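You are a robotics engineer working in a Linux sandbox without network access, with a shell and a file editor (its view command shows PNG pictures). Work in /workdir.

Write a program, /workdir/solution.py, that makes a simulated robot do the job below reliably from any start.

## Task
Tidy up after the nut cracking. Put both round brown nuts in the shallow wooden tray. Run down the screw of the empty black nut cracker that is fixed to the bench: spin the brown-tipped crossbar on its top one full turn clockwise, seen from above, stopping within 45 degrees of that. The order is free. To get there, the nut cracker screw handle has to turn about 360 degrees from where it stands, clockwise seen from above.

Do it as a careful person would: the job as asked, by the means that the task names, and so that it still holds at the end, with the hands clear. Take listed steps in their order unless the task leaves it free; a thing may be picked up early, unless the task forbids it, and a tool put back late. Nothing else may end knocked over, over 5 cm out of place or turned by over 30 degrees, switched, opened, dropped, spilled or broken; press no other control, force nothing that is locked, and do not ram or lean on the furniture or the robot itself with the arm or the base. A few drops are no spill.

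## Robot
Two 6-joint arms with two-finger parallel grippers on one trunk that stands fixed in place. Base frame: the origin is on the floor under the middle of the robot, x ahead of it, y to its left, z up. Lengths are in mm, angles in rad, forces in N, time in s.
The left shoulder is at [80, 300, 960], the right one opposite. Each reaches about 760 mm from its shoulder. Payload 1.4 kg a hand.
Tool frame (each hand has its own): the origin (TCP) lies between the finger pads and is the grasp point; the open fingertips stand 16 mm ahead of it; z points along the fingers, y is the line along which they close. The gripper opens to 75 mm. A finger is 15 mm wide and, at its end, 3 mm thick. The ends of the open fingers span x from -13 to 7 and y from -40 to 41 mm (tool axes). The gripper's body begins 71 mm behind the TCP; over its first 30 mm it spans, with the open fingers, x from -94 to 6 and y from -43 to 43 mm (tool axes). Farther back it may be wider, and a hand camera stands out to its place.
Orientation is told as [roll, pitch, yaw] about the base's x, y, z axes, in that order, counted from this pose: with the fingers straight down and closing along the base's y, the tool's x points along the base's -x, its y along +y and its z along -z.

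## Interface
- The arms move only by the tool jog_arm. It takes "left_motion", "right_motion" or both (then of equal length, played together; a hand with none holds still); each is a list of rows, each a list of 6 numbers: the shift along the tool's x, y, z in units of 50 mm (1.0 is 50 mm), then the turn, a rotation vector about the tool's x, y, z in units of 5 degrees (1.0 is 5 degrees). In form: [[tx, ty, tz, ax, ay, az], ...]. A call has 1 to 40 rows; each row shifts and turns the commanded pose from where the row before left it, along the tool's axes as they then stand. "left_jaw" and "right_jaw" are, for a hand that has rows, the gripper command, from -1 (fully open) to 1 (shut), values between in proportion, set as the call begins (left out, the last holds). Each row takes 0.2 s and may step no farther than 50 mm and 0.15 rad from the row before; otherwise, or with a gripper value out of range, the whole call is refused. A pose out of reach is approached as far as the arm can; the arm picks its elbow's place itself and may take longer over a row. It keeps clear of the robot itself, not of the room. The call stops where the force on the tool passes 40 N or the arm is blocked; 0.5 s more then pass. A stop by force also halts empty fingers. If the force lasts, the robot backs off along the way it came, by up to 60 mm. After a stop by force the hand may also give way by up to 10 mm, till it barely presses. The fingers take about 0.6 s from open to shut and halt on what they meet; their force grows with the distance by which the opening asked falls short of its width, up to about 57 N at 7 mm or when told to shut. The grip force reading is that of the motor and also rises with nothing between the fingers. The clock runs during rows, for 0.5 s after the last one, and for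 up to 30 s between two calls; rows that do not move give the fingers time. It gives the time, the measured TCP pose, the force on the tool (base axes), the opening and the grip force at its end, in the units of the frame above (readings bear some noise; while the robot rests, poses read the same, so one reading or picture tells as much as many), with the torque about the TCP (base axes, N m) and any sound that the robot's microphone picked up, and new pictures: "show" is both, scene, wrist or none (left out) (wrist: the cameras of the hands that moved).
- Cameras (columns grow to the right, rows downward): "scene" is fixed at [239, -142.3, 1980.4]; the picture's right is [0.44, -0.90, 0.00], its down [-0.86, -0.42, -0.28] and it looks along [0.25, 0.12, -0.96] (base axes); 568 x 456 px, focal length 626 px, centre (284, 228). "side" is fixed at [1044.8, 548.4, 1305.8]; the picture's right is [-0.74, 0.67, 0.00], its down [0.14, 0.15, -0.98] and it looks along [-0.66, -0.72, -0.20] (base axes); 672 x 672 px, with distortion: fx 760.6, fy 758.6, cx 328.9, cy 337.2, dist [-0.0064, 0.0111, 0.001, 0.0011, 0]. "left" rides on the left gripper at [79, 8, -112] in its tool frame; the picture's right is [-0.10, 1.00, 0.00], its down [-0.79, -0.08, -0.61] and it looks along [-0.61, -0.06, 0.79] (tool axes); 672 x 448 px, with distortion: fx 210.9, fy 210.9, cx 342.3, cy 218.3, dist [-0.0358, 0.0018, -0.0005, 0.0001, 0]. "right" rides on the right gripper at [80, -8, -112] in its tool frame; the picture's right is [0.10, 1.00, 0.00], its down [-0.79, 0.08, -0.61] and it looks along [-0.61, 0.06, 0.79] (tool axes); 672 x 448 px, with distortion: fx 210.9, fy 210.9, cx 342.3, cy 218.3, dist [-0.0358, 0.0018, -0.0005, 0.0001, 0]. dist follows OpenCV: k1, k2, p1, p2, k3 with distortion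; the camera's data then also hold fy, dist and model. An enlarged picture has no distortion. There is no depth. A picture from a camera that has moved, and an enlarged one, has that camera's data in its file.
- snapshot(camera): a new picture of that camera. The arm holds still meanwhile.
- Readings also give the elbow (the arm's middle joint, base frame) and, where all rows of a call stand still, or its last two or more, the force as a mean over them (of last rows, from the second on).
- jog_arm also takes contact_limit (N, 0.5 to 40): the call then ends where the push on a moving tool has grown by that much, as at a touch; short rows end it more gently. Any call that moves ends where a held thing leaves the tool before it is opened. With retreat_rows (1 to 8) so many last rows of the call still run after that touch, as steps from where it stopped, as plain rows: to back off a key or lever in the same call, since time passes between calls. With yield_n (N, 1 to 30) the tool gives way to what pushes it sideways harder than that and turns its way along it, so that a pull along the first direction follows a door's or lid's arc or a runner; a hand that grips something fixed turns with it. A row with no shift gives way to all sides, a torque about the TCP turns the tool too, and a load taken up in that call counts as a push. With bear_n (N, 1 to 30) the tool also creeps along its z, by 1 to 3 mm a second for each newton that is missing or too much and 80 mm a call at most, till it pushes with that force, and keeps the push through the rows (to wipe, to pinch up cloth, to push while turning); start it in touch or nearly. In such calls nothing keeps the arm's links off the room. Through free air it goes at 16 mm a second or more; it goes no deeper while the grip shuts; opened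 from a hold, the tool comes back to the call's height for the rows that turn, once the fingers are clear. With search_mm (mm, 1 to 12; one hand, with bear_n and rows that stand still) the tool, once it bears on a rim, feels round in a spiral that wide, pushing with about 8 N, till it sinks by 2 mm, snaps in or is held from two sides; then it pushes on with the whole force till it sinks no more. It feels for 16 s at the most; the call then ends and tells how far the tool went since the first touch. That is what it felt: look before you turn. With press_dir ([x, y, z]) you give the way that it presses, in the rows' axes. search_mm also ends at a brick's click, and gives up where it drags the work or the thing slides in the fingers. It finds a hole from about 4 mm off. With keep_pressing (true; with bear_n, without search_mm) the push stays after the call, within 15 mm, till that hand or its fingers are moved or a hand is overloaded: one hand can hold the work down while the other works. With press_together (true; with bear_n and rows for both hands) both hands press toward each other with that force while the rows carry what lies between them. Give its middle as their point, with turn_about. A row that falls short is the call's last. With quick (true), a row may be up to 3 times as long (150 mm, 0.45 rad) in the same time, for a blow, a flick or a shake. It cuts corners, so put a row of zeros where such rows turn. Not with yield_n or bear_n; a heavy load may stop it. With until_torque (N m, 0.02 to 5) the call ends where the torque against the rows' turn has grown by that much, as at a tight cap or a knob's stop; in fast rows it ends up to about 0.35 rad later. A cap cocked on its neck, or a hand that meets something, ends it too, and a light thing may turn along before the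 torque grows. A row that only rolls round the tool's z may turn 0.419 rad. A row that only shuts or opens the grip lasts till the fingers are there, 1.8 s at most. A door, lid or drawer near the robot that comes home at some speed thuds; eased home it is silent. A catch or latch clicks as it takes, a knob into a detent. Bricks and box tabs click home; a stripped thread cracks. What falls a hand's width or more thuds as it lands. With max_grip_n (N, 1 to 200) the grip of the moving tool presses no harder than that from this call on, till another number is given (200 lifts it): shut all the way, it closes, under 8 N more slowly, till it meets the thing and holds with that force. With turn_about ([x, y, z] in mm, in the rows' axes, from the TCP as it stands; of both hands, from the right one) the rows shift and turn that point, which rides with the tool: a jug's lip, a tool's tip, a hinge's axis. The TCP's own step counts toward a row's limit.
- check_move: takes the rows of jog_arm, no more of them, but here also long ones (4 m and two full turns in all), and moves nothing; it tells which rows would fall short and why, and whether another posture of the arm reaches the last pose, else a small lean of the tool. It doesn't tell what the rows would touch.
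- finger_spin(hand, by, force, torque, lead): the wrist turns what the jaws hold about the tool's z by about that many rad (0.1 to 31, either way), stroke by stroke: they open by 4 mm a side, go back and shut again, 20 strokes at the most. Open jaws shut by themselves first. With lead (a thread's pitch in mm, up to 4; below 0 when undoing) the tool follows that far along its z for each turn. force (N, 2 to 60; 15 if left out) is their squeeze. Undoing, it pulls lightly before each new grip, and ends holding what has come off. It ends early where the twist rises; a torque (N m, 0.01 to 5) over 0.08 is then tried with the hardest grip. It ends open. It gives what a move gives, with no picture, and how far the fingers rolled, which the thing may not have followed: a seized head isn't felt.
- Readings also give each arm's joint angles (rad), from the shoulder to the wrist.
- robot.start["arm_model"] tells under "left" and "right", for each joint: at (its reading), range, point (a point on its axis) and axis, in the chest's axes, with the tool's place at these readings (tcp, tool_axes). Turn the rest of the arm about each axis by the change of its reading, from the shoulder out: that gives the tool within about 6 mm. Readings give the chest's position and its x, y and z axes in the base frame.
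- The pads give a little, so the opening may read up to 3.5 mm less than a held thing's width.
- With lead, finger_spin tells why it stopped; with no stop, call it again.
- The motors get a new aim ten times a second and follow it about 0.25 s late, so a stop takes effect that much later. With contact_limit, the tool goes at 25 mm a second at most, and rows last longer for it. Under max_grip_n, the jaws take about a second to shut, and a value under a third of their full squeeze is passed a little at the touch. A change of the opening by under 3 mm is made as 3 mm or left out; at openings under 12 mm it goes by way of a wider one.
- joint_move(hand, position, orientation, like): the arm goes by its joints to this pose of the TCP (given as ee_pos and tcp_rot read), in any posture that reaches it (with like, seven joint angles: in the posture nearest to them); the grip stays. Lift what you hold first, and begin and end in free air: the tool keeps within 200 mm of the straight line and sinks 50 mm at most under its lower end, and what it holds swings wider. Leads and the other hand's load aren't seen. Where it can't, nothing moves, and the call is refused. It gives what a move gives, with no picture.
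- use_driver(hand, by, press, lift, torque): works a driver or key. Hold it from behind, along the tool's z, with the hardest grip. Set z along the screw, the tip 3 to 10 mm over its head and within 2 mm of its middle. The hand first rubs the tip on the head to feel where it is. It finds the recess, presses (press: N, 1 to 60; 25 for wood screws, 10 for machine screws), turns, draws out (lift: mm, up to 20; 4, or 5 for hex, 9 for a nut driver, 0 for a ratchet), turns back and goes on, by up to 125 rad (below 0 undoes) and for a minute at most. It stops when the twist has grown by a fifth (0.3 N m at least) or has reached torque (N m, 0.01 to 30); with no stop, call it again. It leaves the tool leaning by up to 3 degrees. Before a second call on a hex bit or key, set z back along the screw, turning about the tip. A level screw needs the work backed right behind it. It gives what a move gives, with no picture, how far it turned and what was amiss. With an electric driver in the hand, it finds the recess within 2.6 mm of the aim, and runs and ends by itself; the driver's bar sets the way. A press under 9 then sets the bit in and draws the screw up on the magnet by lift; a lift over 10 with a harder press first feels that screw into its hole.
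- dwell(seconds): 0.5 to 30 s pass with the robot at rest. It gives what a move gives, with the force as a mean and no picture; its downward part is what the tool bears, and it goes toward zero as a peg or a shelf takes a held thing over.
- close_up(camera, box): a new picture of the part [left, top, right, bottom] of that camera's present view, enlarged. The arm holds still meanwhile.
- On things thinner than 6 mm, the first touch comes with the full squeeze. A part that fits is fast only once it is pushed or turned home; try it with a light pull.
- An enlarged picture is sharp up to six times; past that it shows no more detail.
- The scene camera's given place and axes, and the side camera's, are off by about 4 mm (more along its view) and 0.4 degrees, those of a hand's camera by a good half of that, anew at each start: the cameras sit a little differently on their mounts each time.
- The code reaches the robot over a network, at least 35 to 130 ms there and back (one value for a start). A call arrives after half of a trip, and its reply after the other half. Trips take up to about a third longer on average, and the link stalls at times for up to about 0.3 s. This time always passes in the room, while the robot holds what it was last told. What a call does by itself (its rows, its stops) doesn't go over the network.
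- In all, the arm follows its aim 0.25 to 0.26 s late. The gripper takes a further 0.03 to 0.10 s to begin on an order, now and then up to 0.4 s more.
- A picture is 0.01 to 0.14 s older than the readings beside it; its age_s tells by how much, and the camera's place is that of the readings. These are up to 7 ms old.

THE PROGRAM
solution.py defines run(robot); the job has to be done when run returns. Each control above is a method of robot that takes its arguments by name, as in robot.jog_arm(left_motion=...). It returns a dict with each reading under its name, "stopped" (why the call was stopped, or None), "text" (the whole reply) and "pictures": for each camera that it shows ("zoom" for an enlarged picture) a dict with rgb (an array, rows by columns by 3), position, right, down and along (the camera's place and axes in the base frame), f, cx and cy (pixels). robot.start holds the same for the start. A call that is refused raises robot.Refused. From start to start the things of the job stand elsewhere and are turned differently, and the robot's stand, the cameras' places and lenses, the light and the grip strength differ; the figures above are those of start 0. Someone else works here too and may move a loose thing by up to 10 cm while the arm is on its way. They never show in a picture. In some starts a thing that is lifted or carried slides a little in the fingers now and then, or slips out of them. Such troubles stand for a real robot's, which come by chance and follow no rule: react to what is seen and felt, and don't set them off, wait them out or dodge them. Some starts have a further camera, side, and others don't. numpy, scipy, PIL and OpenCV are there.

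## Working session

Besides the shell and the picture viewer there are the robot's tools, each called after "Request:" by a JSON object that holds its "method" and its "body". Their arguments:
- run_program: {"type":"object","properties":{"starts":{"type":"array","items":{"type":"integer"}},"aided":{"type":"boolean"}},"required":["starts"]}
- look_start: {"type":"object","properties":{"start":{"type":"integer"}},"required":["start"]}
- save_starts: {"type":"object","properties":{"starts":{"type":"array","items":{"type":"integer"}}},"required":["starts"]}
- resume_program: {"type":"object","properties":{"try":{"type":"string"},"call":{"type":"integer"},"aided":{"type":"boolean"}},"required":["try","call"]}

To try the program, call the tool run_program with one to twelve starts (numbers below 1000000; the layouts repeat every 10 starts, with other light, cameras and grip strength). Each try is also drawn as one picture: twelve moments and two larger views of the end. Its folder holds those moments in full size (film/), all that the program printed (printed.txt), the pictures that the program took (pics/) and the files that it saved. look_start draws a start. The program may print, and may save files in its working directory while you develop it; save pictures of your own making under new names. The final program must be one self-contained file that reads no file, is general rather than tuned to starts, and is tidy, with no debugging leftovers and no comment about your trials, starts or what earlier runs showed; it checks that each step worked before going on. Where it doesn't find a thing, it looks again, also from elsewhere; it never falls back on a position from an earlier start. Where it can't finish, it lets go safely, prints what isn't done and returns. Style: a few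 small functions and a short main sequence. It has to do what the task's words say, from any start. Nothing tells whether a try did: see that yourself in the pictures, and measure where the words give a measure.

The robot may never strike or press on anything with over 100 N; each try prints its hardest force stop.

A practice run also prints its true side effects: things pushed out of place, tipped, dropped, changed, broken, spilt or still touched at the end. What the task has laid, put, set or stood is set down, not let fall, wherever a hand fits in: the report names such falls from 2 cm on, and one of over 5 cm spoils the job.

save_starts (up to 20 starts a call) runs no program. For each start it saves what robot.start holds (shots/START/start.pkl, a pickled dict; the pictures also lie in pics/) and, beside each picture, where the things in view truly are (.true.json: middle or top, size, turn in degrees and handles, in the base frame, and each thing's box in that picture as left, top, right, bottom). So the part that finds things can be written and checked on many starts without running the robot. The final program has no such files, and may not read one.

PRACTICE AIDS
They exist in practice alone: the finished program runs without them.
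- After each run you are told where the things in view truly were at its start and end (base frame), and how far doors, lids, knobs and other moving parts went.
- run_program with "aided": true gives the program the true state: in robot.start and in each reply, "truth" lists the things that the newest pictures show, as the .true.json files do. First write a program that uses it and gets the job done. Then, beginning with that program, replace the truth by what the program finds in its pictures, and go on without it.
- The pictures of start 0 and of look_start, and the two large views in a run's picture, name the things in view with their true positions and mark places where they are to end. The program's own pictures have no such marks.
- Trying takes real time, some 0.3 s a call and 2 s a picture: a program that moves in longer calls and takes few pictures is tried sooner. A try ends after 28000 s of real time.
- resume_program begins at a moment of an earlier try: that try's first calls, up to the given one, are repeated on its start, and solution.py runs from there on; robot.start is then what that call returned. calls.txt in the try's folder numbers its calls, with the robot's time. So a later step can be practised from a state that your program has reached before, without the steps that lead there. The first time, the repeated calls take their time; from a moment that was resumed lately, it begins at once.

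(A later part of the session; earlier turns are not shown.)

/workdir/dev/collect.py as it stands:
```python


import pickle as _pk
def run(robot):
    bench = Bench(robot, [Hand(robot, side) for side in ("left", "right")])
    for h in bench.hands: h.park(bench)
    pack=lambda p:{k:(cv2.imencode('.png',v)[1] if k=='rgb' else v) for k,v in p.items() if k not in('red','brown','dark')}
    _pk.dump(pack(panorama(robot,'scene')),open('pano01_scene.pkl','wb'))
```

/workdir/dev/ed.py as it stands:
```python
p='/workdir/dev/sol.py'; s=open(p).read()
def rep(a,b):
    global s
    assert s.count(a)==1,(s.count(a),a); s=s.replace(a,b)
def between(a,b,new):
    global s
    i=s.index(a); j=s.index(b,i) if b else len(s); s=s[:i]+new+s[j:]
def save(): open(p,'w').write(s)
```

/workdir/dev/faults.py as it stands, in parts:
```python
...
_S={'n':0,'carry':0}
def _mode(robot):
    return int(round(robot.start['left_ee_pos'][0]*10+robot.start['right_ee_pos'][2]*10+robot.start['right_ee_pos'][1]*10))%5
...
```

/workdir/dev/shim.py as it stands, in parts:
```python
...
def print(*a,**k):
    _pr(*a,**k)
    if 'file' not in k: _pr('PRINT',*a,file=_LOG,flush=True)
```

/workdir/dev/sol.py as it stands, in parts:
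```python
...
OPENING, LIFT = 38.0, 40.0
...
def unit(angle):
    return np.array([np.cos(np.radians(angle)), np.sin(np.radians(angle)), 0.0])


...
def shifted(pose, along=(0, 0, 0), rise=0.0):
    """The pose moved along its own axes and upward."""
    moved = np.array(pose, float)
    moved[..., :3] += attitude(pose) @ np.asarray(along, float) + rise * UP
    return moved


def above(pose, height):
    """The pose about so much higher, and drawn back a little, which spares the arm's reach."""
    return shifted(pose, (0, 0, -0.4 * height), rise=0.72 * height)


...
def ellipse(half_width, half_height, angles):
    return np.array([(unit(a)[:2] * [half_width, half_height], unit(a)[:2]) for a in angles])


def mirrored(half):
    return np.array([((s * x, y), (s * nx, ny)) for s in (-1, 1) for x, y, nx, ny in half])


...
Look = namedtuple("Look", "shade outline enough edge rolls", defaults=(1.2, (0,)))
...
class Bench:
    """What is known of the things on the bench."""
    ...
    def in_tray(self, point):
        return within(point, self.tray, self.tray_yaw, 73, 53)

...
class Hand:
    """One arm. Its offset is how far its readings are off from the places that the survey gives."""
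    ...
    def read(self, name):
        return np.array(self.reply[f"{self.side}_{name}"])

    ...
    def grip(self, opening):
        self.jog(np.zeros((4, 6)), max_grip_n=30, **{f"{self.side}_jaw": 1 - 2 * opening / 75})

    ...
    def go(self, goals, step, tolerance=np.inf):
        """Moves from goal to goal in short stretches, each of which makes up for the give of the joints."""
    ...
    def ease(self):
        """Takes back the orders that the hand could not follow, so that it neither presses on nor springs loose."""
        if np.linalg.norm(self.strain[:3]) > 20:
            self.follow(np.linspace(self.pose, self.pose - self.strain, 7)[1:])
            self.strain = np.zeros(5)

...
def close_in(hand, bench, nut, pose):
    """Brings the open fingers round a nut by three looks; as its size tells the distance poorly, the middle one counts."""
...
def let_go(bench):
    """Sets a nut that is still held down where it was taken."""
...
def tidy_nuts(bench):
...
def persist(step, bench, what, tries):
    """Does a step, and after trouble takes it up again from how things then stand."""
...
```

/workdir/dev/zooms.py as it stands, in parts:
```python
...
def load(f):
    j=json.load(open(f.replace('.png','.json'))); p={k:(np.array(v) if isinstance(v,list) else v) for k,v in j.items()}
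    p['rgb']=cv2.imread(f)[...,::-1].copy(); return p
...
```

```bash
cd /workdir/dev; python - <<'E'
from ed import rep, between, save
rep('''        if self.hub is None or self.tray is None:
            return []
''','''        if self.hub is None:
            return []
''')
rep('''        for turn, away, half in ((0, 73, 53), (90, 53, 73), (180, 73, 53), (270, 53, 73)):
            blocks.append((self.tray + away * unit(self.tray_yaw + turn), self.tray_yaw + turn, 0, half, 2, 0, 25))
''','''        if self.tray is not None:
            blocks += [(self.tray + away * unit(self.tray_yaw + turn), self.tray_yaw + turn, 0, half, 2, 0, 25)
                       for turn, away, half in ((0, 73, 53), (90, 53, 73), (180, 73, 53), (270, 53, 73))]
''')
rep('''        return 10 < self.read("gripper_width") < 30''','''        return self.took_at is not None and 10 < self.read("gripper_width") < 30''')
rep('''    close_in(hand, bench, nut, pose)
    hand.grip(0)
''','''    close_in(hand, bench, nut, pose)
    hand.took_at = pose
    hand.grip(0)
''')
rep('''    hand.took_at, hand.tried = pose, []
''','''    hand.tried.clear()
''')
rep('''    hand.grip(OPENING)
    hand.go([above(hand.pose, 45)], 9, 10)
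''','''    hand.grip(OPENING)
    hand.took_at = None
    hand.go([above(hand.pose, 45)], 9, 10)
''')
rep('''def tidy_nuts(bench):
    let_go(bench)
''','''def tidy_nuts(bench):
''')
between('def persist(',None,'''def persist(step, bench, what, tries):
    """Does a step with empty hands, and after trouble takes it up again from how things then stand."""
    for left in reversed(range(tries)):
        try:
            let_go(bench)
            return step(bench)
        except (Trouble, bench.robot.Refused) as trouble:
            print(f"{'Trying again' if left else 'Not done'}: {what} ({trouble}).")


def run(robot):
    bench = Bench(robot, [Hand(robot, side) for side in ("left", "right")])
    persist(tidy_nuts, bench, "putting both nuts in the tray", 12)
    persist(turn_screw, bench, "running the screw down", 4)
    persist(tidy_nuts, bench, "making sure that both nuts lie in the tray", 3)
    persist(withdraw, bench, "taking the hands away", 3)
''')
save()
E
awk 'length>125{print FILENAME":"FNR": "length}' sol.py; wc -l sol.py; sed -n '/^def best_fit/,/^def frame_yaw/p;/^def find_nuts/,/def doubt/p' sol.py; cat faults.py
```

```text
sol.py:216: 127
sol.py:296: 126
sol.py:387: 133
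sol.py:389: 129
773 sol.py
def best_fit(pic, match, middle, span, yaws):
    """The score, place and yaw of the best match that the picture shows on a level disc round middle."""
    best = -np.inf, None, None
    disc = cv2.circle(np.zeros((2 * span + 191,) * 2, np.uint8), (span + 95,) * 2, span, 1, -1)
    for yaw in yaws:
        def view(shade, z=middle[2]):
            return flat_view(pic, shade, at_height(middle, z), unit(yaw), unit(yaw + 90), span + 95)

        _, top, _, (i, j) = cv2.minMaxLoc(match(view) * patch(view("inside"), 0, 0, 81, 81) ** 2, disc)
        if top > best[0]:
            best = top, middle + (i - span - 95) * unit(yaw) + (j - span - 95) * unit(yaw + 90), float(yaw)
    return best


def bar_match(view):
    """Two brown tips that stand out from what is round them, with grey metal between them."""
    brown, red, ends = view("brown"), view("red"), []
    for s in (-1, 1):
        tip_brown, tip_red = (patch(v, 54 * s, 0, 29, 13) for v in (brown, red))
        steps = [tip_brown - patch(brown, *box) for box in ((54 * s, -15, 29, 7), (54 * s, 15, 29, 7), (80 * s, 0, 7, 15))]
        steps += [(tip_red - patch(red, *box)) / 2 for box in ((22 * s, 0, 29, 7), (0, 0, 17, 17))]
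        ends.append(sum(np.minimum(step / 0.15, 1 + np.tanh(3 * step) / 3) for step in steps) / 5)
    return np.minimum(*ends)


def cracker_match(view):
    """The crossbar, brighter than its hub, above a cup that is darker and greyer than the plate round it."""
    dark = view("dark")
    shine = [patch(dark, 0, 0, 13, 13) - patch(dark, x, 0, 23, 7) for x in (-25, 25)]
    cup = [patch(v, 0, 0, 61, 61) - patch(v, 0, 0, 141, 141) for v in (view("dark", CUP_Z), -2 * view("red", CUP_Z))]
    return bar_match(view) * np.clip(0.6 + 2.5 * np.minimum(*shine), 0, 1) * np.clip(np.minimum(*cup) / 0.12, 0, 1)


def tray_match(view):
    """Straight edges along what is not hidden of the rim's four sides, round a floor of wood."""
    dark, wood, sides = view("dark"), view("wood"), []
    clear = (cv2.blur(wood, (11, 11)) > 0.6).astype(np.float32)
    for axis, away, size in ((1, 73, (1, 85)), (0, 53, (125, 1))):
        slope = np.clip((np.roll(dark, 1, axis) - np.roll(dark, -1, axis)) / 0.06, -1, 1)
        line = cv2.dilate(np.abs(cv2.blur(slope * clear, size)), np.ones((3, 3)))
        line = np.minimum(1, (line + 0.1) / (cv2.blur(clear, size) + 0.2))
        sides += [np.roll(line, away, axis), np.roll(line, -away, axis)]
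    return (np.min(sides, 0) + np.mean(sides, 0)) / 2 * np.minimum(1, patch(wood, 0, 0, 141, 101) / 0.6)


def frame_yaw(pic, hub):
def find_nuts(pic, hub, span=450):
    """The places of the two nuts, or of as many as can be seen: round, brown and with wood round them."""
    middle = at_height(hub, NUT_Z)
    brown, wood = (flat_view(pic, shade, middle, unit(0), unit(90), span) for shade in ("brown", "wood"))
    weight = np.minimum(1, 0.5 + patch(wood, 0, 0, 51, 51))
    blobs, fits, nuts = weight * (patch(brown, 0, 0, 19, 19) - patch(brown, 0, 0, 45, 45)), [], []
    for _ in range(80):
        i, j = cv2.minMaxLoc(blobs)[3]
        cv2.circle(blobs, (i, j), 16, -1, -1)
        score, point = outline_fit(pic, NUT_TOP, middle + [i - span, j - span, 0], 8)
        fits.append((score * weight[j, i], point))
    for score, point in sorted(fits, key=lambda fit: -fit[0]):
        ray = point - pic["position"]
        nut = point + ray * (NUT_Z - point[2]) / ray[2]
        if score > NUT_TOP.enough and all(np.linalg.norm(nut - other) > 18 for other in nuts):
            nuts.append(nut)
    return nuts[:2]


class Bench:
    """What is known of the things on the bench."""

    def __init__(self, robot, hands):
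        self.robot, self.hands = robot, hands
        self.hub = self.bar = self.frame = self.tray = self.tray_yaw = self.camera = self.pic = None
        self.nuts, self.placed, self.doubts = [], [], set()
        self.turned = self.pushed = 0.0

    def cameras(self):
        """The cameras to try in turn, each from elsewhere or with the arms elsewhere."""
        for aside in (0, 170):
            for hand in self.hands:
                hand.park(self, aside)
            yield "scene"
        if "side" in self.robot.start["pictures"]:
            yield "side"

    def survey(self):
        """Looks until the cracker, the tray and a loose nut or both nuts have been seen."""
        tray_seen = False
        for camera in self.cameras():
            pic = panorama(self.robot, camera)
            if self.hub is None and not self.find_cracker(pic):
                continue
            pic = with_wood(pic, self.hub)
            tray_seen = tray_seen or self.find_tray(camera, pic)
            if tray_seen:
                self.nuts = self.with_hidden([self.settled(nut) for nut in find_nuts(pic, self.hub)])
                if self.loose_nuts() or len(self.nuts) == 2:
                    return
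        raise Trouble(f"cannot see {'both nuts' if tray_seen else 'the cracker' if self.hub is None else 'the tray'}")

    def with_hidden(self, seen):
        """Adds the nuts that a hand's camera saw lying in the tray and that this view does not show."""
        unseen = [nut for nut in self.placed if self.in_tray(nut) and all(np.linalg.norm(nut - other) > 24 for other in seen)]
        return (seen + unseen[:max(0, len(self.placed) - sum(map(self.in_tray, seen)))])[:2]

    def find_cracker(self, pic):
        score, hub, bar = best_fit(pic, cracker_match, np.array([560, 0, BAR_Z]), 560, range(0, 180, 6))
        if score > 0.5:
            _, self.hub, self.bar = best_fit(pic, bar_match, hub, 8, bar + np.arange(-8, 9))
            self.frame = frame_yaw(with_wood(pic, hub), self.hub)
        return score > 0.5

    def find_tray(self, camera, pic):
        score, tray, yaw = best_fit(pic, tray_match, at_height(self.hub, RIM_Z), 450, range(0, 180, 2))
        if score > 0.66:
            self.tray, self.tray_yaw, self.camera, self.pic = tray, yaw, camera, pic
        return score > 0.66

    def doubt(self, why):

# ---- DEV FAULTS (aided practice only): wrong first survey, or a nut let fall in mid-carry
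import os as _os
_S={'n':0,'carry':0}
def _mode(robot):
    return int(round(robot.start['left_ee_pos'][0]*10+robot.start['right_ee_pos'][2]*10+robot.start['right_ee_pos'][1]*10))%5
_sv=Bench.survey
def _s(self):
    _sv(self); _S['n']+=1; m=_mode(self.robot); rs=np.random.RandomState(int(self.hub[0]))
    if _S['n']==1: print('FAULT MODE',m)
    if m in(0,1) and _S['n']==1:
        d=unit(rs.uniform(0,360))*(18,35)[m]; self.nuts=[self.settled(n+d) for n in self.nuts]; print('nuts shifted',d)
    if m==2 and _S['n'] in(1,3):
        d=unit(rs.uniform(0,360))*60; self.tray=self.tray+d; self.pic=dict(self.pic,position=self.pic['position']+d); print('tray shifted',d)
        if _S['n']==1: self._skip=1
Bench.survey=_s
_tm=Bench.tray_moved
def _t(self):
    if getattr(self,'_skip',0): self._skip=0; return False
    return _tm(self)
Bench.tray_moved=_t
_ca=carry
def carry(hand,bench,pose):
    _S['carry']+=1; m=_mode(hand.robot)
    if m in(3,4) and _S['carry']==m-2:
        goal=above(pose,LIFT); way=route(hand,goal,bench.solids(),rises=(0,))
        hand.go([hand.pose+(way[0]-hand.pose)*.5] if m==3 else [way[0],way[0]+(goal-way[0])*.35],7); hand.grip(OPENING); hand.grip(0); print('dropped at',hand.pose)
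        raise Trouble('injected slip')
    _ca(hand,bench,pose)
```

```bash
cd /workdir/dev; python - <<'E'
from ed import rep, between, save
rep('''NUT_SIDE = Look("brown", ellipse(12.1, 12.7, np.add.outer([0, 180], [-60, -24, -16, -8, 0, 0, 8, 16, 24, 60, 80, 100]).flat),
                0.56, edge=0.65)
''','''NUT_SIDE = Look("brown", ellipse(12.1, 12.7, [side + a for side in (0, 180)
                                              for a in (-60, -24, -16, -8, 0, 0, 8, 16, 24, 60, 80, 100)]), 0.56, edge=0.65)
''') if False else None
rep('''        unseen = [nut for nut in self.placed if self.in_tray(nut) and all(np.linalg.norm(nut - other) > 24 for other in seen)]
''','''        unseen = [nut for nut in self.placed
                  if self.in_tray(nut) and all(np.linalg.norm(nut - other) > 24 for other in seen)]
''')
rep('''        x, y = (np.maximum(np.abs((balls - middle) @ unit(a)) - half, 0) for a, half in ((yaw, half_length), (yaw + 90, half_width)))
''','''        x, y = (np.maximum(np.abs((balls - middle) @ unit(a)) - half, 0)
                for a, half in ((yaw, half_length), (yaw + 90, half_width)))
''')
rep('''        gap = np.minimum(gap, np.hypot(np.maximum(beside, 0), np.maximum(beyond, 0)) + np.minimum(np.maximum(beside, beyond), 0))
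''','''        outside = np.hypot(np.maximum(beside, 0), np.maximum(beyond, 0))
        gap = np.minimum(gap, outside + np.minimum(np.maximum(beside, beyond), 0))
''')
rep('''POST_SIDE = Look("dark", mirrored(2 * [(3, -8, 0, -1), (8, -8, 0, -1), (13.5, 27, 0, -1), (10, 59, 0, 1), (13.5, 58, 0, 1)]
                                  + [(10.6, y, 1, 0) for y in range(-5, 22, 5)] + [(15.6, y, 1, 0) for y in range(30, 57, 5)]),
                 0.45, rolls=range(-6, 7, 3))
''','''POST_SIDE = Look("dark", mirrored(2 * [(3, -8, 0, -1), (8, -8, 0, -1), (13.5, 27, 0, -1), (10, 59, 0, 1), (13.5, 58, 0, 1)]
                                  + [(10.6, y, 1, 0) for y in range(-5, 22, 5)]
                                  + [(15.6, y, 1, 0) for y in range(30, 57, 5)]), 0.45, rolls=range(-6, 7, 3))
''')
save()
E
python - <<'E'
s=open('/workdir/dev/faults.py').read()
a=s.index('def _mode'); b=s.index('_sv=Bench')
s=s[:a]+'''def _mode(robot):
    t=robot.start['truth']; t=t if isinstance(t,list) else sum(t.values(),[])
    x,y=[q for q in t if q['name']=='nut tray'][0]['middle'][:2]
    return min({(683,137):1,(683,129):5,(554,14):4,(588,35):2,(651,0):3}.items(),key=lambda k:abs(k[0][0]-x)+abs(k[0][1]-y))[1]
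'''+s[b:]+'''
_ci=close_in
def close_in(hand,bench,nut,pose):
    _ci(hand,bench,nut,pose)
    if _mode(hand.robot)==5 and nut[1]<-80 and not _S.get('narrow'):
        _S['narrow']=1; hand.ease(); hand.go([shifted(pose,(-5,0,-8))],3,2); print('injected edge grip',hand.pose-pose)
'''
open('/workdir/dev/faults2.py','w').write(s)
import json,glob
f=glob.glob('/workdir/shots/21/pics/*scene.true.json')[0]; j=json.load(open(f)); print(type(j), (j if isinstance(j,list) else list(j.items()))[1])
E
grep -n "truth" -r exp1.py e1.py base.py collect.py | head -5; cat sol.py shim.py faults2.py > ../solution.py; python -c "import ast;ast.parse(open('/workdir/solution.py').read())"
```

```text
<class 'dict'> ('things', [{'name': 'macadamia nut', 'centre': [631.0, -9.0, 891.0], 'size': [26.0, 26.0, 24.0], 'yaw': 95.0, 'tilt': 7, 'foot_top_z': [877.0, 906.0], 'box': [314, 193, 327, 207]}, {'name': 'nut tray', 'centre': [683.0, 137.0, 892.0], 'size': [150.0, 110.0, 25.0], 'yaw': -2.0, 'tilt': 0, 'foot_top_z': [880.0, 905.0], 'box': [213, 99, 296, 194]}, {'name': 'macadamia nut', 'centre': [585.0, -105.0, 891.0], 'size': [26.0, 26.0, 24.0], 'yaw': 159.0, 'tilt': 7, 'foot_top_z': [877.0, 906.0], 'box': [355, 234, 369, 248]}, {'name': 'nut cracker screw handle', 'centre': [700.0, 0.0, 1035.0], 'handles': [[700.0, 0.0, 1037.0]], 'moves': 'turns', 'axis': [0.0, 0.0, -1.0], 'pivot': [700.0, 0.0, 1030.0], 'now': 45.0, 'shut_open': [0.0, 900.0], 'box': [311, 103, 358, 185]}, {'name': 'rechargeable battery', 'centre': [650.0, 404.0, 887.0], 'size': [13.0, 50.0, 13.0], 'yaw': -95.0, 'tilt': 0, 'foot_top_z': [880.0, 893.0], 'box': [105, 102, 124, 129]}, {'name': 'rechargeable battery', 'centre': [650.0, 444.0, 887.0], 'size': [13.0, 50.0, 13.0], 'yaw': -82.0, 'tilt': 0, 'foot_top_z': [880.0, 893.0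], 'box': [88, 95, 102, 122]}, {'name': 'rechargeable battery', 'centre': [650.0, 484.0, 887.0], 'size': [13.0, 50.0, 13.0], 'yaw': -96.0, 'tilt': 0, 'foot_top_z': [880.0, 893.0], 'box': [65, 88, 84, 115]}, {'name': 'empty drink can', 'centre': [570.0, 660.0, 937.0], 'size': [66.0, 66.0, 115.0], 'yaw': 166.0, 'tilt': 0, 'foot_top_z': [880.0, 995.0]}, {'name': 'wind-up lantern switch', 'centre': [794.0, 200.0, 920.0], 'handles': [[791.0, 200.0, 920.0]], 'moves': 'slides', 'axis': [1.0, 0.0, 0.0], 'now': -0.0, 'shut_open': [0.0, 3.0], 'box': [237, 71, 249, 80]}, {'name': 'nut cracker screw foot', 'centre': [700.0, 0.0, 947.0], 'moves': 'slides', 'axis': [0.0, 0.0, -1.0], 'now': 1.0, 'shut_open': [-1.0, 21.0], 'box': [322, 154, 338, 166]}, {'name': 'battery charger', 'centre': [820.0, 400.0, 895.0], 'size': [100.0, 120.0, 30.0], 'yaw': -90.0, 'tilt': 0, 'foot_top_z': [880.0, 910.0], 'box': [112, 0, 185, 71]}, {'name': 'empty drink can', 'centre': [670.0, 650.0, 937.0], 'size': [66.0, 66.0, 115.0], 'yaw': -112.0, 'tilt': 0, 'foot_top_z': [880.0, 995.0], 'box': [0, 42, 13, 78]}])
exp1.py:19:        T=[t for t in r['truth'] if 'handle' in t['name']]
```

```bash
cd /workdir/dev; sed -i "s/\[0\]\['middle'\]/[0]['centre']/" faults2.py; cat sol.py shim.py faults2.py > ../solution.py; python -c "import ast;ast.parse(open('/workdir/solution.py').read())"; sed -n 5,9p faults2.py
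```

```text
def _mode(robot):
    t=robot.start['truth']; t=t if isinstance(t,list) else sum(t.values(),[])
    x,y=[q for q in t if q['name']=='nut tray'][0]['centre'][:2]
    return min({(683,137):1,(683,129):5,(554,14):4,(588,35):2,(651,0):3}.items(),key=lambda k:abs(k[0][0]-x)+abs(k[0][1]-y))[1]
_sv=Bench.survey
```

Request:
{"method": "run_program", "body": {"starts": [21,37,29,22,34], "aided": true}}

```text
start 21: the program ran to its end; ended at 444 s after 335 calls; force stops 0; side effects: none; picture: runs/018_start21/film.png
truly, at the start (base frame, mm): macadamia nut middle [631.0, -9.0, 891.0], turned 95.0 degrees; nut tray middle [683.0, 137.0, 892.0], turned -2.0 degrees; macadamia nut middle [585.0, -105.0, 891.0], turned 159.0 degrees; nut cracker screw handle middle [700.0, 0.0, 1035.0], turned to 45.0 degrees (shut 0.0, open 900.0); rechargeable battery middle [650.0, 404.0, 887.0], turned -95.0 degrees; rechargeable battery middle [650.0, 444.0, 887.0], turned -82.0 degrees; rechargeable battery middle [650.0, 484.0, 887.0], turned -96.0 degrees; empty drink can middle [570.0, 660.0, 937.0], turned 166.0 degrees; wind-up lantern switch middle [794.0, 200.0, 920.0], slid to -0.0 (shut 0.0, open 3.0); nut cracker screw foot middle [700.0, 0.0, 947.0], slid to 1.0 (shut -1.0, open 21.0); battery charger middle [820.0, 400.0, 895.0], turned -90.0 degrees; empty drink can middle [670.0, 650.0, 937.0], turned -112.0 degrees
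truly, at the end (base frame, mm): macadamia nut middle [655.0, 136.0, 895.0], turned 98.0 degrees; nut tray middle [683.0, 137.0, 892.0], turned -2.0 degrees; macadamia nut middle [698.0, 133.0, 895.0], turned -176.0 degrees; nut cracker screw handle middle [700.0, 0.0, 1035.0], turned to 409.4 degrees (shut 0.0, open 900.0); rechargeable battery middle [650.0, 404.0, 887.0], turned -95.0 degrees; rechargeable battery middle [650.0, 444.0, 887.0], turned -82.0 degrees; rechargeable battery middle [650.0, 484.0, 887.0], turned -96.0 degrees
truly, parts that move: nut cracker screw handle turns from 0 (shut) to 900 (open) degrees: 45 at the start, 45 to 409.4 on the way, 409.4 at the end; wind-up lantern switch slides from 0 (shut) to 3 (open) mm: -0 at the start, -0 to -0 on the way, -0 at the end; nut cracker screw foot slides from -1 (shut) to 21 (open) mm: 1 at the start, 1 to 9.1 on the way, 9.1 at the end; wind-up lantern crank turns from 0 (shut) to 360 (open) degrees: -0 at the start, -0 to -0 on the way, -0 at the end; bottom third spares cabinet drawer slides from 0 (shut) to 125 (open) mm: 0 at the start, 0 to 0 on the way, 0 at the end; bottom right spares cabinet drawer slides from 0 (shut) to 125 (open) mm: 0 at the start, 0 to 0 on the way, 0 at the end; bottom second spares cabinet drawer slides from 0 (shut) to 125 (open) mm: 0 at the start, 0 to 0 on the way, 0 at the end; bottom left spares cabinet drawer slides from 0 (shut) to 125 (open) mm: 0 at the start, 0 to 0 on the way, 0 at the end
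FAULT MODE 1
nuts shifted [-6.2 34.5  0. ]
Trying again: putting both nuts in the tray (the nut may have been moved).

start 37: the program ran to its end; ended at 406 s after 296 calls; force stops 0; side effects: none; picture: runs/018_start37/film.png
truly, at the start (base frame, mm): macadamia nut middle [624.0, -13.0, 891.0], turned 138.0 degrees; nut tray middle [683.0, 129.0, 892.0], turned -108.0 degrees; macadamia nut middle [650.0, -117.0, 891.0], turned -137.0 degrees; nut cracker screw handle middle [707.0, -71.0, 1035.0], turned to 45.0 degrees (shut 0.0, open 900.0); inverter power switch middle [399.0, -625.0, 784.0], turned to 24.0 degrees (shut 0.0, open 24.0); inverter mute button middle [362.0, -666.0, 785.0], slid to -0.0 (shut 0.0, open 3.0); meter clear key middle [502.0, -624.0, 1071.0], slid to -0.0 (shut 0.0, open 3.0); nut cracker screw foot middle [707.0, -71.0, 947.0], slid to 1.0 (shut -1.0, open 21.0); meter zero key middle [478.0, -648.0, 1071.0], slid to -0.0 (shut 0.0, open 3.0); meter seven key middle [502.0, -624.0, 1104.0], slid to -0.0 (shut 0.0, open 3.0); meter eight key middle [478.0, -648.0, 1104.0], slid to -0.0 (shut 0.0, open 3.0); meter enter key middle [454.0, -672.0, 1071.0], slid to -0.0 (shut 0.0, open 3.0); meter four key middle [502.0, -624.0, 1137.0], slid to -0.0 (shut 0.0, open 3.0); meter nine key middle [454.0, -672.0, 1104.0], slid to -0.0 (shut 0.0, open 3.0); meter five key middle [478.0, -648.0, 1137.0], slid to -0.0 (shut 0.0, open 3.0); meter one key middle [502.0, -624.0, 1170.0], slid to -0.0 (shut 0.0, open 3.0)
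truly, at the end (base frame, mm): macadamia nut middle [676.0, 142.0, 895.0], turned 152.0 degrees; nut tray middle [682.0, 129.0, 892.0], turned -108.0 degrees; macadamia nut middle [651.0, 102.0, 895.0], turned -143.0 degrees; nut cracker screw handle middle [707.0, -71.0, 1035.0], turned to 406.1 degrees (shut 0.0, open 900.0); meter clear key middle [502.0, -624.0, 1071.0], slid to -0.0 (shut 0.0, open 3.0); meter seven key middle [502.0, -624.0, 1104.0], slid to -0.0 (shut 0.0, open 3.0); meter zero key middle [478.0, -648.0, 1071.0], slid to -0.0 (shut 0.0, open 3.0); meter eight key middle [478.0, -648.0, 1104.0], slid to -0.0 (shut 0.0, open 3.0); meter four key middle [502.0, -624.0, 1137.0], slid to -0.0 (shut 0.0, open 3.0); meter enter key middle [454.0, -672.0, 1071.0], slid to -0.0 (shut 0.0, open 3.0); meter five key middle [478.0, -648.0, 1137.0], slid to -0.0 (shut 0.0, open 3.0); meter nine key middle [454.0, -672.0, 1104.0], slid to -0.0 (shut 0.0, open 3.0); meter one key middle [502.0, -624.0, 1170.0], slid to -0.0 (shut 0.0, open 3.0); inverter power switch middle [399.0, -625.0, 784.0], turned to 24.0 degrees (shut 0.0, open 24.0); meter six key middle [454.0, -672.0, 1137.0], slid to -0.0 (shut 0.0, open 3.0); meter two key middle [478.0, -648.0, 1170.0], slid to -0.0 (shut 0.0, open 3.0)
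truly, parts that move: nut cracker screw handle turns from 0 (shut) to 900 (open) degrees: 45 at the start, 45 to 406.1 on the way, 406.1 at the end; inverter power switch turns from 0 (shut) to 24 (open) degrees: 24 at the start, 24 to 24 on the way, 24 at the end; inverter mute button slides from 0 (shut) to 3 (open) mm: -0 at the start, -0 to -0 on the way, -0 at the end; meter clear key slides from 0 (shut) to 3 (open) mm: -0 at the start, -0 to -0 on the way, -0 at the end; nut cracker screw foot slides from -1 (shut) to 21 (open) mm: 1 at the start, 1 to 9 on the way, 9 at the end; meter zero key slides from 0 (shut) to 3 (open) mm: -0 at the start, -0 to -0 on the way, -0 at the end; meter seven key slides from 0 (shut) to 3 (open) mm: -0 at the start, -0 to -0 on the way, -0 at the end; meter eight key slides from 0 (shut) to 3 (open) mm: -0 at the start, -0 to -0 on the way, -0 at the end
FAULT MODE 5
injected edge grip [-1.1 -0.9 11.8 -0.  -0.1]

start 29: the program ran to its end; ended at 307 s after 232 calls; force stops 0; side effects: none; picture: runs/018_start29/film.png
truly, at the start (base frame, mm): macadamia nut middle [499.0, -102.0, 891.0], turned 28.0 degrees; nut tray middle [554.0, 14.0, 892.0], turned -86.0 degrees; macadamia nut middle [461.0, -137.0, 891.0], turned 156.0 degrees; nut cracker screw handle middle [566.0, -141.0, 1035.0], turned to 45.0 degrees (shut 0.0, open 900.0); nut cracker screw foot middle [566.0, -141.0, 947.0], slid to 1.0 (shut -1.0, open 21.0); inverter power switch middle [258.0, -696.0, 784.0], turned to 24.0 degrees (shut 0.0, open 24.0); meter clear key middle [361.0, -695.0, 1071.0], slid to -0.0 (shut 0.0, open 3.0)
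truly, at the end (base frame, mm): macadamia nut middle [551.0, 60.0, 895.0], turned 30.0 degrees; nut tray middle [554.0, 14.0, 892.0], turned -85.0 degrees; macadamia nut middle [567.0, 0.0, 895.0], turned -174.0 degrees; nut cracker screw handle middle [566.0, -141.0, 1035.0], turned to 406.6 degrees (shut 0.0, open 900.0); nut cracker screw foot middle [566.0, -141.0, 939.0], slid to 9.0 (shut -1.0, open 21.0); meter clear key middle [361.0, -695.0, 1071.0], slid to -0.0 (shut 0.0, open 3.0); meter seven key middle [361.0, -695.0, 1104.0], slid to -0.0 (shut 0.0, open 3.0); meter four key middle [361.0, -695.0, 1137.0], slid to -0.0 (shut 0.0, open 3.0); meter zero key middle [337.0, -719.0, 1071.0], slid to -0.0 (shut 0.0, open 3.0); meter one key middle [361.0, -695.0, 1170.0], slid to -0.0 (shut 0.0, open 3.0); meter eight key middle [337.0, -719.0, 1104.0], slid to -0.0 (shut 0.0, open 3.0); meter five key middle [337.0, -719.0, 1137.0], slid to -0.0 (shut 0.0, open 3.0); meter enter key middle [313.0, -743.0, 1071.0], slid to -0.0 (shut 0.0, open 3.0); meter two key middle [337.0, -719.0, 1170.0], slid to -0.0 (shut 0.0, open 3.0)
truly, parts that move: nut cracker screw handle turns from 0 (shut) to 900 (open) degrees: 45 at the start, 45 to 406.6 on the way, 406.6 at the end; nut cracker screw foot slides from -1 (shut) to 21 (open) mm: 1 at the start, 1 to 9 on the way, 9 at the end; inverter power switch turns from 0 (shut) to 24 (open) degrees: 24 at the start, 24 to 24 on the way, 24 at the end; meter clear key slides from 0 (shut) to 3 (open) mm: -0 at the start, -0 to -0 on the way, -0 at the end; meter seven key slides from 0 (shut) to 3 (open) mm: -0 at the start, -0 to -0 on the way, -0 at the end; meter zero key slides from 0 (shut) to 3 (open) mm: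 -0 at the start, -0 to -0 on the way, -0 at the end; meter four key slides from 0 (shut) to 3 (open) mm: -0 at the start, -0 to -0 on the way, -0 at the end; meter eight key slides from 0 (shut) to 3 (open) mm: -0 at the start, -0 to -0 on the way, -0 at the end
FAULT MODE 4
dropped at [566.7  63.8 948.1 -69.1  39.1]
Trying again: putting both nuts in the tray (injected slip).

start 22: the program ran to its end; ended at 380 s after 302 calls; force stops 0; side effects: none; picture: runs/018_start22/film.png
truly, at the start (base frame, mm): macadamia nut middle [448.0, -114.0, 891.0], turned -96.0 degrees; nut tray middle [588.0, 35.0, 892.0], turned 59.0 degrees; macadamia nut middle [421.0, -203.0, 891.0], turned 123.0 degrees; nut cracker screw handle middle [601.0, -177.0, 1035.0], turned to 45.0 degrees (shut 0.0, open 900.0); nut cracker screw foot middle [601.0, -177.0, 947.0], slid to 1.0 (shut -1.0, open 21.0); rechargeable battery middle [751.0, 45.0, 887.0], turned -140.0 degrees; inverter power switch middle [293.0, -732.0, 784.0], turned to 24.0 degrees (shut 0.0, open 24.0); rechargeable battery middle [780.0, 73.0, 887.0], turned -127.0 degrees
truly, at the end (base frame, mm): macadamia nut middle [583.0, 21.0, 895.0], turned -78.0 degrees; nut tray middle [587.0, 35.0, 892.0], turned 59.0 degrees; macadamia nut middle [611.0, 44.0, 895.0], turned 171.0 degrees; nut cracker screw handle middle [601.0, -177.0, 1035.0], turned to 406.0 degrees (shut 0.0, open 900.0); nut cracker screw foot middle [601.0, -177.0, 939.0], slid to 9.0 (shut -1.0, open 21.0)
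truly, parts that move: nut cracker screw handle turns from 0 (shut) to 900 (open) degrees: 45 at the start, 45 to 406 on the way, 406 at the end; nut cracker screw foot slides from -1 (shut) to 21 (open) mm: 1 at the start, 1 to 9 on the way, 9 at the end; inverter power switch turns from 0 (shut) to 24 (open) degrees: 24 at the start, 24 to 24 on the way, 24 at the end; wind-up lantern crank turns from 0 (shut) to 360 (open) degrees: -0 at the start, -0 to -0 on the way, -0 at the end; wind-up lantern switch slides from 0 (shut) to 3 (open) mm: -0 at the start, -0 to -0 on the way, -0 at the end; bottom right spares cabinet drawer slides from 0 (shut) to 125 (open) mm: 0 at the start, 0 to 0 on the way, 0 at the end; bottom third spares cabinet drawer slides from 0 (shut) to 125 (open) mm: 0 at the start, 0 to 0 on the way, 0 at the end; bottom second spares cabinet drawer slides from 0 (shut) to 125 (open) mm: 0 at the start, 0 to 0 on the way, 0 at the end
FAULT MODE 2
tray shifted [-15.4 -58.    0. ]
Trying again: putting both nuts in the tray (the tray is not where it was seen).
tray shifted [-15.4 -58.    0. ]
Trying again: putting both nuts in the tray (the tray is not where it was seen).

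start 34: the program ran to its end; ended at 417 s after 308 calls; force stops 0; side effects: none; picture: runs/018_start34/film.png
truly, at the start (base frame, mm): macadamia nut middle [469.0, -20.0, 891.0], turned 133.0 degrees; nut tray middle [651.0, 0.0, 892.0], turned -15.0 degrees; macadamia nut middle [475.0, -186.0, 891.0], turned -94.0 degrees; nut cracker screw handle middle [566.0, -141.0, 1035.0], turned to 45.0 degrees (shut 0.0, open 900.0); nut cracker screw foot middle [566.0, -141.0, 947.0], slid to 1.0 (shut -1.0, open 21.0); inverter power switch middle [258.0, -696.0, 784.0], turned to 24.0 degrees (shut 0.0, open 24.0); meter clear key middle [361.0, -695.0, 1071.0], slid to -0.0 (shut 0.0, open 3.0)
truly, at the end (base frame, mm): macadamia nut middle [659.0, 3.0, 895.0], turned 143.0 degrees; nut tray middle [651.0, 0.0, 892.0], turned -15.0 degrees; macadamia nut middle [624.0, 2.0, 895.0], turned -70.0 degrees; nut cracker screw handle middle [566.0, -141.0, 1035.0], turned to 403.7 degrees (shut 0.0, open 900.0); nut cracker screw foot middle [566.0, -141.0, 939.0], slid to 9.0 (shut -1.0, open 21.0); meter clear key middle [361.0, -695.0, 1071.0], slid to -0.0 (shut 0.0, open 3.0); meter seven key middle [361.0, -695.0, 1104.0], slid to -0.0 (shut 0.0, open 3.0); meter four key middle [361.0, -695.0, 1137.0], slid to -0.0 (shut 0.0, open 3.0); meter zero key middle [337.0, -719.0, 1071.0], slid to -0.0 (shut 0.0, open 3.0); meter one key middle [361.0, -695.0, 1170.0], slid to -0.0 (shut 0.0, open 3.0); meter eight key middle [337.0, -719.0, 1104.0], slid to -0.0 (shut 0.0, open 3.0); meter five key middle [337.0, -719.0, 1137.0], slid to -0.0 (shut 0.0, open 3.0); meter two key middle [337.0, -719.0, 1170.0], slid to -0.0 (shut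 0.0, open 3.0); meter enter key middle [313.0, -743.0, 1071.0], slid to -0.0 (shut 0.0, open 3.0); bottom right spares cabinet drawer middle [597.0, -407.0, 1329.0], slid to 0.0 (shut 0.0, open 125.0)
truly, parts that move: nut cracker screw handle turns from 0 (shut) to 900 (open) degrees: 45 at the start, 45 to 403.7 on the way, 403.7 at the end; nut cracker screw foot slides from -1 (shut) to 21 (open) mm: 1 at the start, 1 to 9 on the way, 9 at the end; inverter power switch turns from 0 (shut) to 24 (open) degrees: 24 at the start, 24 to 24 on the way, 24 at the end; meter clear key slides from 0 (shut) to 3 (open) mm: -0 at the start, -0 to -0 on the way, -0 at the end; meter seven key slides from 0 (shut) to 3 (open) mm: -0 at the start, -0 to -0 on the way, -0 at the end; meter zero key slides from 0 (shut) to 3 (open) mm: -0 at the start, -0 to -0 on the way, -0 at the end; meter four key slides from 0 (shut) to 3 (open) mm: -0 at the start, -0 to -0 on the way, -0 at the end; meter eight key slides from 0 (shut) to 3 (open) mm: -0 at the start, -0 to -0 on the way, -0 at the end
FAULT MODE 3
dropped at [456.7   3.6 937.4 -35.1  39.7]
Trying again: putting both nuts in the tray (injected slip).
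```

```bash
cd /workdir; n=$(grep -n "injected edge" runs/018_start37/log.txt | cut -d: -f1); sed -n "$((n-3)),$((n+8))p" runs/018_start37/log.txt | cut -c1-140
cd dev; python - <<'E'
s=open('faults2.py').read()
s=s[:s.index('_ci=close_in')]+'''
_ci=close_in
def close_in(hand,bench,nut,pose):
    _ci(hand,bench,nut,pose)
    if nut[1]<-80 and not _S.get('narrow'): _S['narrow']=1; hand._fake=1
_gr=Hand.grip
def _gg(self,o):
    _gr(self,o)
    if getattr(self,'_fake',0): self._fake=0; self.reply=dict(self.reply,**{self.side+'_gripper_width':18.5}); print('injected narrow reading')
Hand.grip=_gg
'''
open('faults3.py','w').write(s)
E
cat sol.py shim.py faults3.py > ../solution.py
```

```text
   108 r n2 [ 653.8 -113.4  896.7   47.8   43.7] [ 0.1  0.6 -7.3  0.  -0.3] w38.1 g0 F [ 6.  1. -1.]   
   109 r n2 [ 652.  -113.6  909.    47.7   43.6] [-1.3  0.3  4.9 -0.1 -0.3] w38.1 g0 F [-13.  -4.  -4.]   
   110 r n2 [ 653.4 -113.6  909.1   47.7   43.9] [ 0.5  0.4  2.  -0.  -0. ] w38.1 g0 F [ 4. -1.  1.]   
PRINT injected edge grip [-1.1 -0.9 11.8 -0.  -0.1]
   112 r n4 [ 652.2 -113.9  906.2   47.7   44. ]  w24.6 g29 F [1. 0. 0.]   
  go  [ 628.5 -141.3  937.3   47.8   44. ] (6, 8)
   113 r n4 [ 638.6 -126.5  917.5   47.8   43.1] [-1.7  1.1 -4.2  0.1 -0.9] w24.6 g30 F [-8.  1. -3.]   
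   115 r n4 [ 629.3 -141.4  937.5   47.7   44.3] [ 0.8 -0.1  0.2 -0.1  0.3] w24.6 g29 F [10.  2.  1.]   
  go [559.8 -90.  938.5  37.6  40.6] [560.4 -38.5 939.5  27.6  37. ] (7, 6)
   119 r n6 [ 597.8 -120.4  939.7   43.7   43. ] [ 0.6 -2.7  1.7  0.6  0.4] w24.6 g29 F [8. 1. 2.]   
   120 r n5 [571.2 -97.2 938.6  38.9  41.1] [ 0.7  0.7  0.2 -0.2 -0.1] w24.6 g29 F [11.  2.  2.]   
   122 r n5 [559.2 -71.6 952.1  33.9  40.9] [-0.8 -0.9 13.2 -0.   1.6] w24.6 g30 F [-4. -2. -1.]   
```

Request:
{"method": "run_program", "body": {"starts": [47], "aided": true}}

```text
start 47: the program ran to its end; ended at 492 s after 370 calls; force stops 0; side effects: none; picture: runs/019_start47/film.png
truly, at the start (base frame, mm): macadamia nut middle [624.0, -13.0, 891.0], turned 138.0 degrees; nut tray middle [683.0, 129.0, 892.0], turned -108.0 degrees; macadamia nut middle [650.0, -117.0, 891.0], turned -137.0 degrees; nut cracker screw handle middle [707.0, -71.0, 1035.0], turned to 45.0 degrees (shut 0.0, open 900.0); inverter power switch middle [399.0, -625.0, 784.0], turned to 24.0 degrees (shut 0.0, open 24.0); inverter mute button middle [362.0, -666.0, 785.0], slid to -0.0 (shut 0.0, open 3.0); meter clear key middle [502.0, -624.0, 1071.0], slid to -0.0 (shut 0.0, open 3.0); nut cracker screw foot middle [707.0, -71.0, 947.0], slid to 1.0 (shut -1.0, open 21.0); meter zero key middle [478.0, -648.0, 1071.0], slid to -0.0 (shut 0.0, open 3.0); meter seven key middle [502.0, -624.0, 1104.0], slid to -0.0 (shut 0.0, open 3.0); meter eight key middle [478.0, -648.0, 1104.0], slid to -0.0 (shut 0.0, open 3.0); meter enter key middle [454.0, -672.0, 1071.0], slid to -0.0 (shut 0.0, open 3.0); meter four key middle [502.0, -624.0, 1137.0], slid to -0.0 (shut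 0.0, open 3.0); meter nine key middle [454.0, -672.0, 1104.0], slid to -0.0 (shut 0.0, open 3.0); meter five key middle [478.0, -648.0, 1137.0], slid to -0.0 (shut 0.0, open 3.0); meter one key middle [502.0, -624.0, 1170.0], slid to -0.0 (shut 0.0, open 3.0)
truly, at the end (base frame, mm): macadamia nut middle [682.0, 141.0, 895.0], turned 167.0 degrees; nut tray middle [683.0, 129.0, 892.0], turned -108.0 degrees; macadamia nut middle [655.0, 106.0, 895.0], turned -141.0 degrees; nut cracker screw handle middle [707.0, -71.0, 1035.0], turned to 406.0 degrees (shut 0.0, open 900.0); meter clear key middle [502.0, -624.0, 1071.0], slid to -0.0 (shut 0.0, open 3.0); meter seven key middle [502.0, -624.0, 1104.0], slid to -0.0 (shut 0.0, open 3.0); meter zero key middle [478.0, -648.0, 1071.0], slid to -0.0 (shut 0.0, open 3.0); meter eight key middle [478.0, -648.0, 1104.0], slid to -0.0 (shut 0.0, open 3.0); meter four key middle [502.0, -624.0, 1137.0], slid to -0.0 (shut 0.0, open 3.0); meter enter key middle [454.0, -672.0, 1071.0], slid to -0.0 (shut 0.0, open 3.0); meter five key middle [478.0, -648.0, 1137.0], slid to -0.0 (shut 0.0, open 3.0); meter nine key middle [454.0, -672.0, 1104.0], slid to -0.0 (shut 0.0, open 3.0); meter one key middle [502.0, -624.0, 1170.0], slid to -0.0 (shut 0.0, open 3.0); inverter power switch middle [399.0, -625.0, 784.0], turned to 24.0 degrees (shut 0.0, open 24.0); meter two key middle [478.0, -648.0, 1170.0], slid to -0.0 (shut 0.0, open 3.0); meter six key middle [454.0, -672.0, 1137.0], slid to -0.0 (shut 0.0, open 3.0)
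truly, parts that move: nut cracker screw handle turns from 0 (shut) to 900 (open) degrees: 45 at the start, 45 to 406 on the way, 406 at the end; inverter power switch turns from 0 (shut) to 24 (open) degrees: 24 at the start, 24 to 24 on the way, 24 at the end; inverter mute button slides from 0 (shut) to 3 (open) mm: -0 at the start, -0 to -0 on the way, -0 at the end; meter clear key slides from 0 (shut) to 3 (open) mm: -0 at the start, -0 to -0 on the way, -0 at the end; nut cracker screw foot slides from -1 (shut) to 21 (open) mm: 1 at the start, 1 to 9 on the way, 9 at the end; meter zero key slides from 0 (shut) to 3 (open) mm: -0 at the start, -0 to -0 on the way, -0 at the end; meter seven key slides from 0 (shut) to 3 (open) mm: -0 at the start, -0 to -0 on the way, -0 at the end; meter eight key slides from 0 (shut) to 3 (open) mm: -0 at the start, -0 to -0 on the way, -0 at the end
FAULT MODE 5
injected narrow reading
Trying again: putting both nuts in the tray (the nut was not gripped well).
```

```bash
cd /workdir; cp dev/sol.py dev/sol_v7.py; cp dev/sol.py solution.py; md5sum solution.py; wc -l solution.py; grep -n "print(\|open(\|truth\|pickle\|import \|#" solution.py; python - <<'E'
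import ast,re
s=open('/workdir/solution.py').read(); t=ast.parse(s)
names=[n.name for n in ast.walk(t) if isinstance(n,(ast.FunctionDef,ast.ClassDef))]+[x.id for n in t.body if isinstance(n,ast.Assign) for x in ast.walk(n.targets[0]) if isinstance(x,ast.Name)]
print('unused:',[n for n in names if len(re.findall(r'\b'+n+r'\b',s))<2])
print('longest:',sorted(((n.end_lineno-n.lineno+1,n.name) for n in ast.walk(t) if isinstance(n,ast.FunctionDef)),reverse=True)[:5])
E
```

```text
d70f4ef3c10f89ec92fd9ce25c86e561  solution.py
776 solution.py
6:from collections import namedtuple
7:from itertools import product
8:from statistics import median_low
10:import cv2
11:import numpy as np
12:from scipy.spatial.transform import Rotation
19:HOLD = np.array([0.0, 0.0, 8.0])          # tool frame: a held nut's middle,
20:FINGERTIP = np.array([0.0, 0.0, 14.0])    # the point that pushes the crossbar,
21:TIP_CORNER = np.array([7.0, 0.0, 16.0])   # the fingers' ends as the hand's camera sees them
22:SIGHTLINE = np.array([-0.5, 0.0, 0.866])  # and the way that camera looks at a nut before the fingers
31:# ---------------------------------------------------------------- geometry
77:# ---------------------------------------------------------------- pictures
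139:# ---------------------------------------------------------------- finding things
209:# How a thing looks: its shade, its outline (rows of a point and the outward normal, across and down as a
210:# camera sees them), the least score that counts, half the width of its edge, and how it may be rolled.
365:# ---------------------------------------------------------------- planning
480:# ---------------------------------------------------------------- moving
588:# ---------------------------------------------------------------- the job
768:            print(f"{'Trying again' if left else 'Not done'}: {what} ({trouble}).")
unused: ['run']
longest: [(21, 'pick'), (19, 'put'), (18, 'close_in'), (17, 'find_nuts'), (16, 'go')]
```

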